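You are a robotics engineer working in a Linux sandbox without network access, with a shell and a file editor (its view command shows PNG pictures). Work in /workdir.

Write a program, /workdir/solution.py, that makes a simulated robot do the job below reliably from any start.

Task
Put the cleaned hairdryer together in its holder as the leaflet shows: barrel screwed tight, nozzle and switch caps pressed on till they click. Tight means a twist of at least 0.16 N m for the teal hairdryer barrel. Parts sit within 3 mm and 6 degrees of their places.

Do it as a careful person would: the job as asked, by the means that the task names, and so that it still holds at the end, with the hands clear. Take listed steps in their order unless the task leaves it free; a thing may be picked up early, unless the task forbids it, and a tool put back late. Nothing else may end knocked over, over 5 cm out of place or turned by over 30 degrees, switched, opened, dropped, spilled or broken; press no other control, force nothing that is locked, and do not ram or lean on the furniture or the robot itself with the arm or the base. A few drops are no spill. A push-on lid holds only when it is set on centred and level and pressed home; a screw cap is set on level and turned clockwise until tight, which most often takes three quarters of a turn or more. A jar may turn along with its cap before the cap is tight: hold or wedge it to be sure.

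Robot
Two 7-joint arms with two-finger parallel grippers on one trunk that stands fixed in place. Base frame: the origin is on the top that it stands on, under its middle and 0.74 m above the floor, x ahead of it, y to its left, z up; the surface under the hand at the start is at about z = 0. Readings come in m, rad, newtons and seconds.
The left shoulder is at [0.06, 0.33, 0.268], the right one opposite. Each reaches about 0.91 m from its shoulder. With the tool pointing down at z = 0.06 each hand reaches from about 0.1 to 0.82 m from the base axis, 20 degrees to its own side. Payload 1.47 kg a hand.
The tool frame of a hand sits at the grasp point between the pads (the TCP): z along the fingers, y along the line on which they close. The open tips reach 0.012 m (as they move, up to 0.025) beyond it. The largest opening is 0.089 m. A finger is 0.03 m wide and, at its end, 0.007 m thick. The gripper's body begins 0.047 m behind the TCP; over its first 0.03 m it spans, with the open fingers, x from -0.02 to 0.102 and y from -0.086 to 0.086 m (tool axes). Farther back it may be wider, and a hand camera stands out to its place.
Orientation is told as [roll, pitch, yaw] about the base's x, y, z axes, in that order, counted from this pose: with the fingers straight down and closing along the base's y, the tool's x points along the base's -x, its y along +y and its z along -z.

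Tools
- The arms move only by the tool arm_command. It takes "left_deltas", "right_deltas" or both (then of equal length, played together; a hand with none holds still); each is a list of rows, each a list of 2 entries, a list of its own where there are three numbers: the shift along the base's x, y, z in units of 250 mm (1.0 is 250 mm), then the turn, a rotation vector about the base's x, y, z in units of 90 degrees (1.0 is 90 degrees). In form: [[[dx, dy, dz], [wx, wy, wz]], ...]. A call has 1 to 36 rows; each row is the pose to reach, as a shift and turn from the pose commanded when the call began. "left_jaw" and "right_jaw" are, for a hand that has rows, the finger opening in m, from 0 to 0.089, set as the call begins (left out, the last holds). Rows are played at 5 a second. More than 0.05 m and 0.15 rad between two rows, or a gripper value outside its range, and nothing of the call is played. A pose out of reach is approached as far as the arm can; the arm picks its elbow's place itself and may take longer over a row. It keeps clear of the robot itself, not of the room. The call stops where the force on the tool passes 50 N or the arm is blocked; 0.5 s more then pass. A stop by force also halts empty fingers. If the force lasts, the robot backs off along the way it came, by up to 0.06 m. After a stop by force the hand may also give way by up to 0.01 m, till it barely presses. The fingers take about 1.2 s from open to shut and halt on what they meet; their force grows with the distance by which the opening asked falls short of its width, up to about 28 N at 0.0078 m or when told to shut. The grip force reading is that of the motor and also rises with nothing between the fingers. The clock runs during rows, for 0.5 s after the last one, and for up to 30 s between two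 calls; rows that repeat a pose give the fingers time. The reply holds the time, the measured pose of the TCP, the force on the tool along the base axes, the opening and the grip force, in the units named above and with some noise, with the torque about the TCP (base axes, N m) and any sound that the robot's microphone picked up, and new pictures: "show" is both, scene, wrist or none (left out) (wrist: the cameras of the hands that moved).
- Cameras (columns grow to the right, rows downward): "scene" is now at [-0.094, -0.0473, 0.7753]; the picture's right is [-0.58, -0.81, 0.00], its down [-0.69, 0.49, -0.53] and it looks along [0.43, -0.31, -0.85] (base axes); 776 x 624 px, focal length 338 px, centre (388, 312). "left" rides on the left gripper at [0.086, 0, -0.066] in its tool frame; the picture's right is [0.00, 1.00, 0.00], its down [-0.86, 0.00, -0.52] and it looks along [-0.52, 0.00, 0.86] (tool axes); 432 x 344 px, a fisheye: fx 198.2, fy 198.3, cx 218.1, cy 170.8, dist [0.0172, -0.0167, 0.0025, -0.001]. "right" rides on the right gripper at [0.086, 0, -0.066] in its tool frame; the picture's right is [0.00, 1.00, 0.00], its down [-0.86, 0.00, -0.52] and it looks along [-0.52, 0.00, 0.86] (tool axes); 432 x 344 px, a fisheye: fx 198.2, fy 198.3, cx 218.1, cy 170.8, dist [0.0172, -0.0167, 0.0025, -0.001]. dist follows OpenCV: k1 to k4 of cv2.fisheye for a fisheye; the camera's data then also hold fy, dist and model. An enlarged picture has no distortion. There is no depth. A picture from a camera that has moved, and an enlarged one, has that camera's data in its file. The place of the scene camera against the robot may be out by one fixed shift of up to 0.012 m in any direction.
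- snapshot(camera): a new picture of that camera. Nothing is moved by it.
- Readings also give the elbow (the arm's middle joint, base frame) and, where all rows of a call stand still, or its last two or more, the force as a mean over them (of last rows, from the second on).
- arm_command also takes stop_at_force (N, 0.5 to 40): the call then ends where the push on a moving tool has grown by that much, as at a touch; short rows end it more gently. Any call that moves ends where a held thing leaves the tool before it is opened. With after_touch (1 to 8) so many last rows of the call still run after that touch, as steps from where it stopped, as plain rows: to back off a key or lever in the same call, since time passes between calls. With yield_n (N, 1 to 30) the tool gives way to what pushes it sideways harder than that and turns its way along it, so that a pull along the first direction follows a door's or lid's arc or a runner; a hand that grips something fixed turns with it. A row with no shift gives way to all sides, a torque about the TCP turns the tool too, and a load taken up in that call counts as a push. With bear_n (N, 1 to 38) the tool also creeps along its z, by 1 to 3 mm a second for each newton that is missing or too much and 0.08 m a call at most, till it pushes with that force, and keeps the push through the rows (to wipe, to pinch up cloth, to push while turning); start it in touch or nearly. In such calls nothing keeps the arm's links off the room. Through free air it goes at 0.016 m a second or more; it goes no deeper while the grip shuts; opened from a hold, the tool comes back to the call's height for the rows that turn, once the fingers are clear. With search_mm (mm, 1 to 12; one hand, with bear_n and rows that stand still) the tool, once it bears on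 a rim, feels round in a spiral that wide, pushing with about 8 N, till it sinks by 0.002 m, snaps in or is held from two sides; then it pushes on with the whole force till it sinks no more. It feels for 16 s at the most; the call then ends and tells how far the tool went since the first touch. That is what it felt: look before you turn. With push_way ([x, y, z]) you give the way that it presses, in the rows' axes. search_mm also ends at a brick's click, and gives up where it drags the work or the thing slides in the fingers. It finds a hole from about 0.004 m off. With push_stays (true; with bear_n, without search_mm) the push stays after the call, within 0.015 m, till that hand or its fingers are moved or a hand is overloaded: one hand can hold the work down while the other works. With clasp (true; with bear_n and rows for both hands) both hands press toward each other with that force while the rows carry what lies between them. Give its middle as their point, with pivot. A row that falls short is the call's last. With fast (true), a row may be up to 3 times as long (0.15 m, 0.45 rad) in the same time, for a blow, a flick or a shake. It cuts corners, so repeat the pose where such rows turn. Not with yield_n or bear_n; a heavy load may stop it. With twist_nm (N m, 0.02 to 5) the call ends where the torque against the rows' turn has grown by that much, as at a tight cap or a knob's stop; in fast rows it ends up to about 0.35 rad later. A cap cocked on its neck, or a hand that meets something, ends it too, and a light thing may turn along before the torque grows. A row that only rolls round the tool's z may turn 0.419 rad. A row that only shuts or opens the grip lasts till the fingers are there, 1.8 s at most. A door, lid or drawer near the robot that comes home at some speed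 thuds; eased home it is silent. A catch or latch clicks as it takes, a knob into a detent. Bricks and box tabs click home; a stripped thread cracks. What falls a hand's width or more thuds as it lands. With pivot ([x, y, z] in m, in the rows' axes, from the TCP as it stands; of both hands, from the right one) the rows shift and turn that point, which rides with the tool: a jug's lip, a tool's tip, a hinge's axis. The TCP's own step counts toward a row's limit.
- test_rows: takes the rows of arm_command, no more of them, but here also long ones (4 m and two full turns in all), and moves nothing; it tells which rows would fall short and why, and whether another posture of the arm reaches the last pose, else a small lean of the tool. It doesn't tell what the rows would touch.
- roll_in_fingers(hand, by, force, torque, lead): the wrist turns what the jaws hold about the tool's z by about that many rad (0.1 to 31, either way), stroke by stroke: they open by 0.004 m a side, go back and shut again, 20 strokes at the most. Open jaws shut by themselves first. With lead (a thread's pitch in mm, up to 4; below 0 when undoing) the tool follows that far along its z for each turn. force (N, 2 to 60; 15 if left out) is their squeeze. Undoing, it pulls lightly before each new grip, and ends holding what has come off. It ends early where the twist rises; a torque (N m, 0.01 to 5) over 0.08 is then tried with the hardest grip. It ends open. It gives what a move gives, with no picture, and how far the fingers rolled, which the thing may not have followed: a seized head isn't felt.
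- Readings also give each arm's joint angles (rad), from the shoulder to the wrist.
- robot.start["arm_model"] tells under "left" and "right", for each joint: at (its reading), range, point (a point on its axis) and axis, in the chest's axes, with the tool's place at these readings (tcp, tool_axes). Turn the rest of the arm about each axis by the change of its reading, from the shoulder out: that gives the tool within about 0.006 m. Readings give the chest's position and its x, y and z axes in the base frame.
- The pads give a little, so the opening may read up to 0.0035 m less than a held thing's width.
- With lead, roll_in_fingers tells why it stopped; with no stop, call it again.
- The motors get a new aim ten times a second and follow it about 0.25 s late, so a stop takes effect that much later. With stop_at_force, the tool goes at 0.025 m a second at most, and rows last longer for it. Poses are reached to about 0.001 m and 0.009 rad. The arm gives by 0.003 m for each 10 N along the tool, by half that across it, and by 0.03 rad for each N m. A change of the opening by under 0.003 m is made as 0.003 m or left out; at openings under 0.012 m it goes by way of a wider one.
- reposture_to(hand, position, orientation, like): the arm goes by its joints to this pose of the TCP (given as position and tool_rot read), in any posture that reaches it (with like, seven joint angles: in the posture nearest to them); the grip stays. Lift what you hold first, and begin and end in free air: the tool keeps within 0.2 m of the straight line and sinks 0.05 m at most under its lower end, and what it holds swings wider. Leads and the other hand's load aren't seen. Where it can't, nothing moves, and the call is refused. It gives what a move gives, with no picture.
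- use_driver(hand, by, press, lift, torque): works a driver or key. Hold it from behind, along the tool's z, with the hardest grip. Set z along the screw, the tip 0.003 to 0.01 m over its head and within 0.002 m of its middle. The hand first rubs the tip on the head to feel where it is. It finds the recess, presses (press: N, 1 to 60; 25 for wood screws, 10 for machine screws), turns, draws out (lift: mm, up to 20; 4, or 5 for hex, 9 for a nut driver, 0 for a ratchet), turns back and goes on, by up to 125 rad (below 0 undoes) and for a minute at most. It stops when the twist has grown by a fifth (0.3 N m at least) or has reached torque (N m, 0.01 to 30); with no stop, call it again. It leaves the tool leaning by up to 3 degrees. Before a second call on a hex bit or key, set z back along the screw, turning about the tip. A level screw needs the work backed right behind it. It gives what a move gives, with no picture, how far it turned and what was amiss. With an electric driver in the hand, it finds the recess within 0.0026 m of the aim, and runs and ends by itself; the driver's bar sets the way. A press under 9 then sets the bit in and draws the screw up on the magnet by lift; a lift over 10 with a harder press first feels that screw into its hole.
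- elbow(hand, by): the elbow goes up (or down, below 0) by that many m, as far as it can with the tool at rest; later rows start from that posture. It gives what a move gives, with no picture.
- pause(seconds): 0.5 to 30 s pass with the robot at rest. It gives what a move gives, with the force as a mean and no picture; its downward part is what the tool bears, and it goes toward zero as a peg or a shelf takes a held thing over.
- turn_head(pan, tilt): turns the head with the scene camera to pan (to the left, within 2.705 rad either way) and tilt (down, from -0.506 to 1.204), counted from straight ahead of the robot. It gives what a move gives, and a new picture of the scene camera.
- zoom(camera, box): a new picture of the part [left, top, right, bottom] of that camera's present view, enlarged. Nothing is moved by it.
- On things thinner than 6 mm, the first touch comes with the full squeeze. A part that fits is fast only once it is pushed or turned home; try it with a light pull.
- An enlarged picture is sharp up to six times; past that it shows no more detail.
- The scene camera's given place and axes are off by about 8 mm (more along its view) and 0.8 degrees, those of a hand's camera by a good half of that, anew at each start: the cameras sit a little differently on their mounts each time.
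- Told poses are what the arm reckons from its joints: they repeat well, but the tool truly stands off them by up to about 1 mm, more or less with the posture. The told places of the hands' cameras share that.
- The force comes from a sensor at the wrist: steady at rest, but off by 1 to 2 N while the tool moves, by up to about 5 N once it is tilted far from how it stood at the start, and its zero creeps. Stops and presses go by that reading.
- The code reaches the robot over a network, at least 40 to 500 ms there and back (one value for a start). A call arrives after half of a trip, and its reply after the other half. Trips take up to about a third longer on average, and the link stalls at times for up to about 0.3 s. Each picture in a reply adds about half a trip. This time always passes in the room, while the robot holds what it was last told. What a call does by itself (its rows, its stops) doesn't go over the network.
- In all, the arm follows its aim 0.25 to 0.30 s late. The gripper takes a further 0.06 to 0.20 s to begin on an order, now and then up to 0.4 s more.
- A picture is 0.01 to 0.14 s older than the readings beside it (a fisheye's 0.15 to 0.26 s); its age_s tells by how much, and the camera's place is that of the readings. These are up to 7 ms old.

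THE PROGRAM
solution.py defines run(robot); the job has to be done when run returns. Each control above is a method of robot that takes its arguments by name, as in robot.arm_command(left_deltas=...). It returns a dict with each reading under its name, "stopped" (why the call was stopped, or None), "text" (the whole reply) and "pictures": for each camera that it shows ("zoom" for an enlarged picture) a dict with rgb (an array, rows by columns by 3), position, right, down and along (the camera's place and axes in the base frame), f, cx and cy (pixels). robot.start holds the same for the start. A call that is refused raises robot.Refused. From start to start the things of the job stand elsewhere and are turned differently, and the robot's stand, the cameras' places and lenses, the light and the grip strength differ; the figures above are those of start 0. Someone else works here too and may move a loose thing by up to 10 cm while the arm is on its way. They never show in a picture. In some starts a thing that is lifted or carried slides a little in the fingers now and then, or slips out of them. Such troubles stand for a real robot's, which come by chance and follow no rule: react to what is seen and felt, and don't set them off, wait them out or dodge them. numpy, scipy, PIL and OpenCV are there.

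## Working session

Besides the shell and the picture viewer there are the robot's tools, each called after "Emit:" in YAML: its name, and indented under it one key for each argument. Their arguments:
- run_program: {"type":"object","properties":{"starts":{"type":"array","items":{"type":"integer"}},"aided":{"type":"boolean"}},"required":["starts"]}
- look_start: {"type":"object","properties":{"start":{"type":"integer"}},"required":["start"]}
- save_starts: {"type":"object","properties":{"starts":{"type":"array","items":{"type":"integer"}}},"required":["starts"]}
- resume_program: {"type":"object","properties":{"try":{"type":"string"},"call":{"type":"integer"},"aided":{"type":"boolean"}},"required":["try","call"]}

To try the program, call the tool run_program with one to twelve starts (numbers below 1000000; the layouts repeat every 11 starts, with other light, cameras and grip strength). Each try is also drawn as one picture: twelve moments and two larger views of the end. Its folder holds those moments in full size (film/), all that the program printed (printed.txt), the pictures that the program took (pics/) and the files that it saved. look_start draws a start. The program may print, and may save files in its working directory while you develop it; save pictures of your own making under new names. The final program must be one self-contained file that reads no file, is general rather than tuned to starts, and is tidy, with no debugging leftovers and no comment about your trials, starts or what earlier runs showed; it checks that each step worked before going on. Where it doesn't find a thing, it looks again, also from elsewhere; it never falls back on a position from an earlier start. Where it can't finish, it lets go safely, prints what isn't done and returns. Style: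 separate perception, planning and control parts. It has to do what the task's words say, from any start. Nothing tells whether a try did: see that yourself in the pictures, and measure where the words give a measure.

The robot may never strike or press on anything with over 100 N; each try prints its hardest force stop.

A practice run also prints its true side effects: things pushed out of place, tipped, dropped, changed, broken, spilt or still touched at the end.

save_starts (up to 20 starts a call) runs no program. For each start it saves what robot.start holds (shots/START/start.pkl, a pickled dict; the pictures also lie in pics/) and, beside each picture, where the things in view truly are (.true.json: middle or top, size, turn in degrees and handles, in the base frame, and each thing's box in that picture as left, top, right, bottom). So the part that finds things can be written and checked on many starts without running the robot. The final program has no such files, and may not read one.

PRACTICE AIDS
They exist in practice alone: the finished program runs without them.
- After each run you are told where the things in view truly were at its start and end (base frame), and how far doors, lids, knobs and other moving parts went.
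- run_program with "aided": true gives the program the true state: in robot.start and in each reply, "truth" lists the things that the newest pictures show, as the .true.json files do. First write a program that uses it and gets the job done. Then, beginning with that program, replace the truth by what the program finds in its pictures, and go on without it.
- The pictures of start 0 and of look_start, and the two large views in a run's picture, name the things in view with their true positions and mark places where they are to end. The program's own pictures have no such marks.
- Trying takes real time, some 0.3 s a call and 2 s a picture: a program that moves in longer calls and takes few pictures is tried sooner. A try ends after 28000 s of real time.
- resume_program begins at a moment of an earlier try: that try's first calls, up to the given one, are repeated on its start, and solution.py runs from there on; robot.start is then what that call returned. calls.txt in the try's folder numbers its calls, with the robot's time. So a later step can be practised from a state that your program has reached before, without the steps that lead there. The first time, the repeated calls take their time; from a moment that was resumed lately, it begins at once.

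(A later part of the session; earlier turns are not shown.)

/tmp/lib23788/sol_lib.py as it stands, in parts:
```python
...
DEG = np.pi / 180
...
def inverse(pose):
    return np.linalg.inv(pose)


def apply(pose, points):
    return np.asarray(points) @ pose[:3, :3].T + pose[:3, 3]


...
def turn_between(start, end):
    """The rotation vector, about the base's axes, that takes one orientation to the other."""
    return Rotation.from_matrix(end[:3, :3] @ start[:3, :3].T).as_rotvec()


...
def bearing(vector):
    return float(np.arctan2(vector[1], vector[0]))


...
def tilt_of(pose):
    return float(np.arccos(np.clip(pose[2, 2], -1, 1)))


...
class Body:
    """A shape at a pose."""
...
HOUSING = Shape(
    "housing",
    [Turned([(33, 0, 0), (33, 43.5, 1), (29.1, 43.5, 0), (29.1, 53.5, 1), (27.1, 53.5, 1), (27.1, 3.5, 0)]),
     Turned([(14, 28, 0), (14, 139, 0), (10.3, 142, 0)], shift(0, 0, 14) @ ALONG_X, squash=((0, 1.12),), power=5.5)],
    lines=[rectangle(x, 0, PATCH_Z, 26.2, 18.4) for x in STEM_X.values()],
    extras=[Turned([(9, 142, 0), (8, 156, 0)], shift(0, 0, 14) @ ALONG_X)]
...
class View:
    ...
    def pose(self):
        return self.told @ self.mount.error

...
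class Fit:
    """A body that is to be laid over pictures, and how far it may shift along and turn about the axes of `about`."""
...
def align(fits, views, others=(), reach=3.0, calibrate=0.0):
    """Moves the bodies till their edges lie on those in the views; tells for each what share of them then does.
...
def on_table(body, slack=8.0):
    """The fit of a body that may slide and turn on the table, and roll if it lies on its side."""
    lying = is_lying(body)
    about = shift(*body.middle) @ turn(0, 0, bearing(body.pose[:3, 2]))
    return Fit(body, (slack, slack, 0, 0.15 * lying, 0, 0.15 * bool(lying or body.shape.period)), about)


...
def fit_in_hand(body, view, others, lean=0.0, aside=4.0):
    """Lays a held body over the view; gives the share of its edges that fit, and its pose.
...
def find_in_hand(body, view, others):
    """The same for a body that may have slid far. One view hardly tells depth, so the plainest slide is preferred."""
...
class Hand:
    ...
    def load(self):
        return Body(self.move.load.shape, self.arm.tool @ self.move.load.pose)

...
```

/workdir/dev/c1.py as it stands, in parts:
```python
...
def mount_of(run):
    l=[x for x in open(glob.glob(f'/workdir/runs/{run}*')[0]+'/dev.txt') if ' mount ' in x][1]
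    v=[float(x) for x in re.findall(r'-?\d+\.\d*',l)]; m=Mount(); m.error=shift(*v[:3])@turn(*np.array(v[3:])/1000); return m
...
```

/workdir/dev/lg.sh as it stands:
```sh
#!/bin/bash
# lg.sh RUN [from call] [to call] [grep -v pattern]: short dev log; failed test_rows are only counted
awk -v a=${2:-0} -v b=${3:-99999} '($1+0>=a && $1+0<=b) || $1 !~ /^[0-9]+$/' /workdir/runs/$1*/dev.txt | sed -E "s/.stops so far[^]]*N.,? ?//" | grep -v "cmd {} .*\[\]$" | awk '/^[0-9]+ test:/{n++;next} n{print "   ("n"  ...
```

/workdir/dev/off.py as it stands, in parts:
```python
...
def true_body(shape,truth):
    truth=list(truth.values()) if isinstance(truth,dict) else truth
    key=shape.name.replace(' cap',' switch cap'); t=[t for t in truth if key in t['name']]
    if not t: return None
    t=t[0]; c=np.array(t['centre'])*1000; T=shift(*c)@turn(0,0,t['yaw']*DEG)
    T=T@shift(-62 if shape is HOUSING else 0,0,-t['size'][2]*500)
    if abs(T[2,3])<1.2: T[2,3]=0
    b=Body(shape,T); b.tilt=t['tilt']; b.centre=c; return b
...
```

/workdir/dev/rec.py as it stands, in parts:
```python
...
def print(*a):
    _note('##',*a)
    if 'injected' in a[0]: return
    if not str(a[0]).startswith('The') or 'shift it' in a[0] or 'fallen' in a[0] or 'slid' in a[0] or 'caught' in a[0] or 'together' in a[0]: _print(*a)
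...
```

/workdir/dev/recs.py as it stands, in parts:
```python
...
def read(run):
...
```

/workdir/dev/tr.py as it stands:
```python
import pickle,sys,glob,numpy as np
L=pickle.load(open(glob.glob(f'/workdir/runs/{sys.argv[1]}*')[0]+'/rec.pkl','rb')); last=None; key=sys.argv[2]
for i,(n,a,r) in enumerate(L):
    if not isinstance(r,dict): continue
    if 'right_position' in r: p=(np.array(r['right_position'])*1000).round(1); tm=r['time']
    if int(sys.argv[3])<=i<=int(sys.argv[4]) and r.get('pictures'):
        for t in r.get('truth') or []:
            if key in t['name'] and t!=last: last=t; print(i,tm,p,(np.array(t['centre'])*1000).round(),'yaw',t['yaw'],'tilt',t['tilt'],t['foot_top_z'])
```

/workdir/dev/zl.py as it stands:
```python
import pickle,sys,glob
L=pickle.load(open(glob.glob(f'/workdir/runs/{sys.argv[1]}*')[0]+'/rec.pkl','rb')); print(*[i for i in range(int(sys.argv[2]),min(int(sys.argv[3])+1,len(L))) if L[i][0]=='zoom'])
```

View /workdir/pics/v.png

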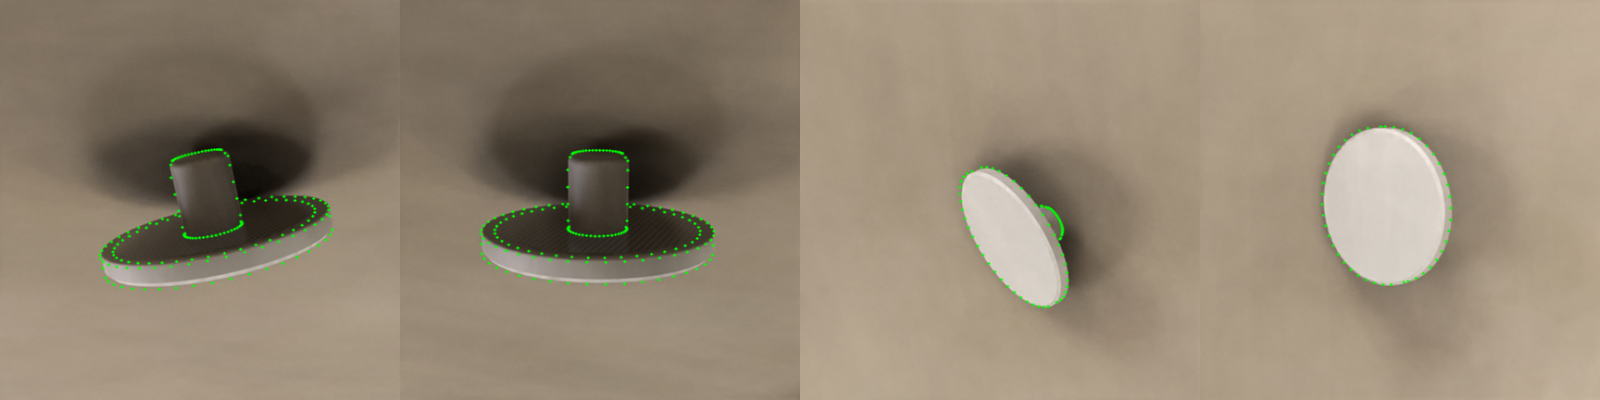

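```bash
cd /workdir; for f in runs/02[6-9]*/dev.txt runs/030*/dev.txt; do grep -B1 'is not where it was' $f | grep laid | sed -E "s|^|${f:5:11} |; s/\[.*\]//"; done | awk '{print $1,$4,$(NF-4),$(NF-2),$NF}' | tr '\n' ';'; echo; python3 - <<'E'
import re,glob,collections
S=collections.defaultdict(list)
for f in glob.glob('/workdir/runs/02[6-9]*/dev.txt')+glob.glob('/workdir/runs/030*/dev.txt'):
    L=open(f).read().split('\n')
    for a,b in zip(L,L[1:]):
        m=re.match(r'\d+ laid (.*?) 1 \[.*tilt (\d+) share (\S+) c (\S+)',a)
        if m and 'not where' not in b: S[m[1]+('' if int(m[2])<10 else ' lying')].append((float(m[3]),float(m[4])))
for k,v in S.items(): print(k,len(v),sorted(v)[:3],sorted(v,key=lambda x:x[1] if x[1]==x[1] else 9)[:2])
E
python3 dev/sm.py 030_start53 425 566 | head -24; python3 dev/sm.py 030_start55 60 225 | head -40
```

```text
026_start17 housing 0 0.41 0.03;027_start37 housing 0 0.19 -0.01;028_start42 housing 0 0.18 -0.01;028_start42 barrel 96 0.38 0.40;029_start48 housing 0 0.14 0.02;030_start53 filter 0 0.00 0.00;030_start57 filter 140 0.29 0.16;030_start57 filter 140 0.55 0.16;
housing 82 [(0.51, 0.23), (0.6, 0.24), (0.64, 0.25)] [(0.51, 0.23), (0.6, 0.24)]
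filter 82 [(0.1, nan), (0.69, 0.41), (0.71, 0.43)] [(0.77, 0.37), (0.69, 0.41)]
motor 54 [(0.82, 0.74), (0.86, 0.73), (0.88, 0.63)] [(0.92, 0.63), (0.88, 0.63)]
coil 58 [(0.69, 0.66), (0.69, 0.69), (0.71, 0.67)] [(0.82, 0.51), (0.81, 0.52)]
sleeve 44 [(0.72, 0.99), (0.73, 0.99), (0.79, 0.87)] [(0.93, 0.73), (0.84, 0.78)]
barrel lying 65 [(0.45, 0.37), (0.47, 0.41), (0.49, 0.35)] [(0.91, 0.2), (0.87, 0.23)]
barrel 44 [(0.52, 0.69), (0.56, 0.74), (0.72, 0.63)] [(0.94, 0.52), (0.77, 0.56)]
grille 38 [(0.27, nan), (0.3, 0.39), (0.45, 0.4)] [(0.3, 0.39), (0.45, 0.4)]
nozzle 42 [(0.68, 0.63), (0.68, 0.67), (0.69, 0.5)] [(0.8, 0.45), (0.71, 0.46)]
red cap 36 [(0.46, 0.79), (0.48, 0.4), (0.5, 0.63)] [(0.96, 0.2), (1.0, 0.21)]
blue cap 26 [(0.97, 0.31), (0.97, 0.43), (1.0, 0.23)] [(1.0, 0.23), (1.0, 0.27)]
motor lying 8 [(0.68, 0.35), (0.69, 0.61), (0.71, 0.37)] [(0.68, 0.35), (0.71, 0.37)]
coil lying 24 [(0.49, 0.77), (0.5, 0.79), (0.51, 0.62)] [(0.6, 0.43), (0.71, 0.46)]
nozzle lying 10 [(0.59, 0.37), (0.64, 0.39), (0.65, 0.23)] [(0.65, 0.23), (0.69, 0.3)]
blue cap lying 4 [(0.81, 0.6), (0.81, 0.71), (0.97, 0.68)] [(1.0, 0.59), (0.81, 0.6)]
red cap lying 4 [(1.0, 0.34), (1.0, 0.55), (1.0, 0.7)] [(1.0, 0.34), (1.0, 0.55)]
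sleeve lying 5 [(0.68, 0.62), (0.73, 0.92), (0.75, 0.86)] [(0.68, 0.62), (0.75, 0.86)]
filter lying 2 [(0.67, 0.58), (1.0, 0.64)] [(0.67, 0.58), (1.0, 0.64)]
426 laid barrel 1 [218 -791 29] tilt 96 share 0.83 c 0.73 
430 laid barrel 1 [220 -791 29] tilt 96 share 0.49 c 0.35 
435 in hand barrel share 0.92 change [-1 -0 -0] [-0 0 -0] 
442 PLAN barrel ('[ 405. -197. 85.] h28 l-0 tw7', '->', '[ 286. -440. 141.] h105 l0 tw131', True) [ 0.1 -0.6 0.6 2.3 0.3 1.3 1.7] 
447 laid barrel 1 [406 -198 52] tilt 0 share 0.94 c 0.52 
451 laid barrel 1 [406 -198 52] tilt 0 share 0.93 c 0.58 
456 INJECT barrel 12 22 [ 352. -342. 145.] 
456 ## Setback: injected. 
526 laid barrel 3 [437 -338 52] tilt 0 share 0.34 c 0.29 F-
564 LOCATED 564 barrel drop 352,-342,145 > None TRUTH 408,-339,57,55 
564 ## Stopped: the barrel is nowhere to be seen. 
566 ## Not done: barrel, grille, nozzle, red cap, blue cap. 
64 laid barrel 6 [274 -560 29] tilt 96 share 0.71 c 0.66 F+
64 laid barrel 6 [274 -560 29] tilt 96 share 0.71 c 0.68 P+
67 PLAN housing ('[ 187. -262. 47.] h37 l25 tw5', '->', '[ 337. -288. 59.] h45 l25 tw27', True) [-0.8 -0.5 -0.2 2.3 -0.1 1.2 0.1] 
72 laid housing 1 [177 -325 27] tilt 0 share 0.93 c 0.91 
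76 laid housing 1 [176 -326 27] tilt 0 share 0.90 c 0.64 
80 in hand housing share 0.78 change [3 -0 9] [0 9 0] 
80 ## The housing has slid by 9.0 mm and 9 degrees in the fingers. 
84 ## The housing has caught 10.8 mm too high. 
85 ## The housing has caught 3.8 mm too high. 
89 in hand housing share 0.79 change [0 -0 0] [0 0 -0] 
94 ## The housing has caught 11.5 mm too high. 
95 ## The housing has caught 3.4 mm too high. 
98 in hand housing share 0.80 change [-5 0 -7] [-0 -8 0] 
98 ## The housing has slid by 8.5 mm and 8 degrees in the fingers. 
103 ## The housing has caught 12.8 mm too high. 
104 ## The housing has caught 7.0 mm too high. 
106 ## Setback: the housing does not go in. 
109 in hand housing share 0.83 change [-4 0 -7] [0 -11 -0] 
109 ## The housing has slid by 7.8 mm and 11 degrees in the fingers. 
113 INJECT housing 14 26 [ 315. -125. 125.] 
113 ## Setback: injected. 
126 laid housing 6 [260 -183 32] tilt 1 share 0.64 c 0.27 P+
133 laid housing 3 [260 -186 27] tilt 0 share 0.43 c 0.27 F-
223 LOCATED 223 housing drop 315,-125,125 > None TRUTH 259,-181,20,168 
223 ## Stopped: the housing is nowhere to be seen. 
225 ## Not done: housing, filter, motor, coil, sleeve, barrel, grille, nozzle, red cap, blue cap. 
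```

```bash
cd /workdir/dev; python3 tr.py 030_start55 housing 74 112; W=170 ./lg.sh 030_start55 77 110 '##'; python3 zl.py 030_start55 70 112; cat sh.py | head -20
```

```text
76 144.3 [ 187.1 -261.8   47. ] [ 176. -325.   27.] yaw -98.0 tilt 0 [0.0, 0.054]
78 146.5 [ 187.3 -261.8   47.1] [ 176. -324.   27.] yaw -98.0 tilt 0 [0.0, 0.054]
80 151.6 [ 337.2 -287.9   98.2] [ 339. -352.   74.] yaw -85.0 tilt 5 [0.038, 0.109]
89 182.7 [ 342.1 -281.    98.3] [ 342. -348.   89.] yaw -85.0 tilt 9 [0.046, 0.131]
98 209.7 [ 342.  -280.2   98.1] [ 346. -347.   89.] yaw -80.0 tilt 11 [0.045, 0.134]
109 236.5 [ 342.8 -283.1  123. ] [ 341. -349.  113.] yaw -87.0 tilt 13 [0.067, 0.16]
77 cmd {right_jaw: 0.0} [187.3 -261.8 47.1] F [0.0 0.8 0.5] T [-0.07 -0.03 0.06] w 0.0657 q7 -0.276 []
80 in hand housing share 0.78 change [2.9 -0.03 8.53] [0.03 9.17 0.]
84 cmd {stop_at_force: 6} [342.7 -283.4 70.8] F [3.1 2.5 -0.7] T [-0.07 0.04 0.08] w 0.0644 q7 -0.227 [row 10 : TOUCH; 
85 cmd {bear_n: 8 search_mm: 3} [343.1 -280.6 63.5] F [1.3 1.7 -1.2] T [-0.07 0.06 0.07] w 0.0644 q7 -0.14 [the right tool went since the first touch: [0.0 0.002 -0.0058]
86 cmd {bear_n: 8 search_mm: 3} [341.8 -280.8 62.6] F [5.6 3.8 3.7] T [-0.4 -0.04 0.12] w 0.0644 q7 -0.099 [the right tool went since the first touch: [-0.0011 -0.0002 -0
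89 in hand housing share 0.79 change [0.07 -0.05 0.16] [0.02 0.08 -0.01]
94 cmd {stop_at_force: 6} [342.3 -284.1 71.4] F [1.3 1.7 -1.5] T [-0.04 0.06 0.07] w 0.0644 q7 -0.222 [row 9 : TOUCH; 
95 cmd {bear_n: 8 search_mm: 3} [342.9 -281.2 63.] F [1.4 1.6 -0.7] T [-0.14 0.09 0.08] w 0.0644 q7 -0.136 [the right tool went since the first touch: [0.0005 0.0021 -0.0
96 cmd {bear_n: 8 search_mm: 3} [342. -280.8 62.5] F [1.8 1.8 0.1] T [-0.05 0.11 0.03] w 0.0644 q7 -0.155 [the right tool went since the first touch: [-0.0009 0.0006 -0.0
98 in hand housing share 0.80 change [-4.52 0. -7.15] [-0.01 -8.09 0.]
103 cmd {stop_at_force: 6} [341.1 -284.3 71.5] F [2.6 2.1 -0.4] T [-0.03 -0.05 0.06] w 0.0644 q7 -0.33 [row 9 : TOUCH; 
104 cmd {bear_n: 8 search_mm: 3} [342.8 -283. 65.6] F [0.5 1.1 1.3] T [0.05 0.02 0.02] w 0.0644 q7 -0.257 [the right tool went since the first touch: [0.0014 0.0016 -0.00
105 cmd {bear_n: 8 search_mm: 3} [342.5 -283.2 65.] F [0.1 1.9 0.4] T [-0.01 0.01 0.08] w 0.0644 q7 -0.19 [the right tool went since the first touch: [-0.0002 -0.0004 -0.
107 cmd {right_jaw: 0.0} [342.3 -283.2 98.3] F [0.9 0.8 -1.3] T [0.01 0.1 0.01] w 0.0644 q7 -0.246 []
109 in hand housing share 0.83 change [-4.16 0.05 -6.6] [0.06 -10.89 -0.04]
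70 72 76 78 80 89 98 109
# sh.py RUN name size idx... : crops round the true place of a thing -> pics/v.png
from c1 import *
run,name,size=sys.argv[1],sys.argv[2],float(sys.argv[3]); L,V,T=load(run,mount_of(run)); ims=[]
for i in map(int,sys.argv[4:]):
    v=V[i]; t=[t for t in v.truth or [] if name in t['name']]
    if not t: print('no',i); continue
    c=np.array(t[0]['centre'])*1000; u=v.project(c); n=int(size/v.grain(c)); im=cv2.getRectSubPix(v.rgb,(n,n),(float(u[0]),float(u[1]))); im=cv2.resize(im,(300,300),interpolation=cv2.INTER_CUBIC)
    cv2.putText(im,'%d t%d'%(i,t[0]['tilt']),(3,14),0,0.5,(255,0,0),1); ims.append(im)
while len(ims)%4: ims.append(ims[0]*0)
cv2.imwrite('/workdir/pics/%s.png'%os.environ.get('O','v'),np.vstack([np.hstack(ims[r:r+4]) for r in range(0,len(ims),4)])[...,::-1])
```

```bash
cd /workdir/dev; python3 zl.py 030_start53 456 470; python3 sh.py 030_start53 barrel 220 459 461 463 465; python3 zl.py 030_start55 113 134;  O=w python3 sh.py 030_start55 housing 260 116 120 122 129; python3 -c "
import cv2,numpy as np
cv2.imwrite('/workdir/pics/v.png',np.vstack([cv2.imread('/workdir/pics/v.png'),cv2.imread('/workdir/pics/w.png')]))"
```

```text
459 461 463 465 467 469
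116 118 120 122 124 126 129 131 133
```

View /workdir/pics/v.png

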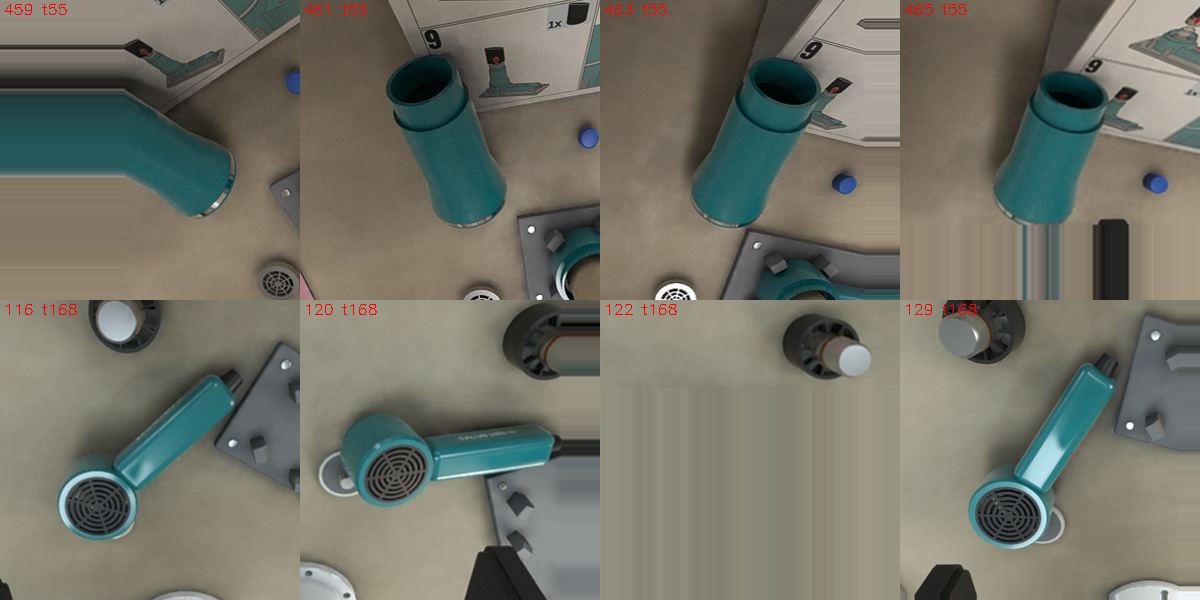

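```bash
cd /workdir/dev; cat > t11.py <<'E'
from c1 import *
import sol_lib
run='030_start55'; m=mount_of(run); L,V,T=load(run,m)
b=Body(HOUSING,true_body(HOUSING,V[76].truth).pose); print(align([on_table(b)],[V[72],V[76],V[78]]),b.place,bearing(b.pose[:3,0])/DEG)
sight=inverse(V[78].hand.pose)@fit_in_hand(b,V[78],[])[1]
def rep(p): return '%s yaw %.1f tilt %.1f'%(apply(p,HOUSING.middle).round(1),bearing(p[:3,0])/DEG,tilt_of(p)/DEG)
for i in (80,89,98,109):
    v=V[i]; e=Body(HOUSING,v.hand.pose@sight); t=[t for t in v.truth if 'housing' in t['name']][0]
    s,p=find_in_hand(e,v,[]); print(i,'truth',np.array(t['centre'])*1000,t['yaw'],t['tilt'],'| exp',rep(e.pose),'| now %.2f'%s,rep(p))
    f=Body(HOUSING,p)
    for k in range(3): s=align([Fit(f,(4,1,4,0.1,0.1,0.1),v.hand.pose)],[v],reach=3)[0]
    print('      free %.2f'%s,rep(f.pose), (turn_between(e.pose,f.pose)@v.hand.pose[:3,:3]/DEG).round(1))
    sight=inverse(v.hand.pose)@f.pose
E
python3 t11.py
```

```text
[0.88] [ 184.85 -264.1     0.  ] -97.84568774465204
80 truth [ 339. -352.   74.] -85.0 5 | exp [ 333.9 -353.4   78.4] yaw -90.1 tilt 0.7 | now 0.72 [ 334.4 -352.6   73.7] yaw -90.0 tilt 6.0
      free 0.86 [ 337.7 -353.2   73. ] yaw -85.1 tilt 5.3 [-0.9  5.2 -4.9]
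89 truth [ 342. -348.   89.] -85.0 9 | exp [ 339.7 -349.8   85.9] yaw -86.1 tilt 6.9 | now 0.87 [ 339.5 -349.8   87.9] yaw -86.1 tilt 8.3
      free 0.89 [ 341.4 -350.    88.8] yaw -83.4 tilt 9.1 [-1.9 -2.1 -1.9]
98 truth [ 346. -347.   89.] -80.0 11 | exp [ 345.4 -348.9   87.1] yaw -79.7 tilt 8.5 | now 0.86 [ 345.4 -348.9   89. ] yaw -79.5 tilt 10.8
      free 0.93 [ 345.7 -348.3   89.4] yaw -80.5 tilt 10.6 [-0.3 -1.9  1.2]
109 truth [ 341. -349.  113.] -87.0 13 | exp [ 340.3 -350.   107.3] yaw -87.5 tilt 3.6 | now 0.67 [ 339.5 -350.1  112.8] yaw -87.3 tilt 9.4
      free 0.73 [ 338.8 -349.9  113.5] yaw -87.2 tilt 9.9 [-0.9 -7.3  0.4]
```

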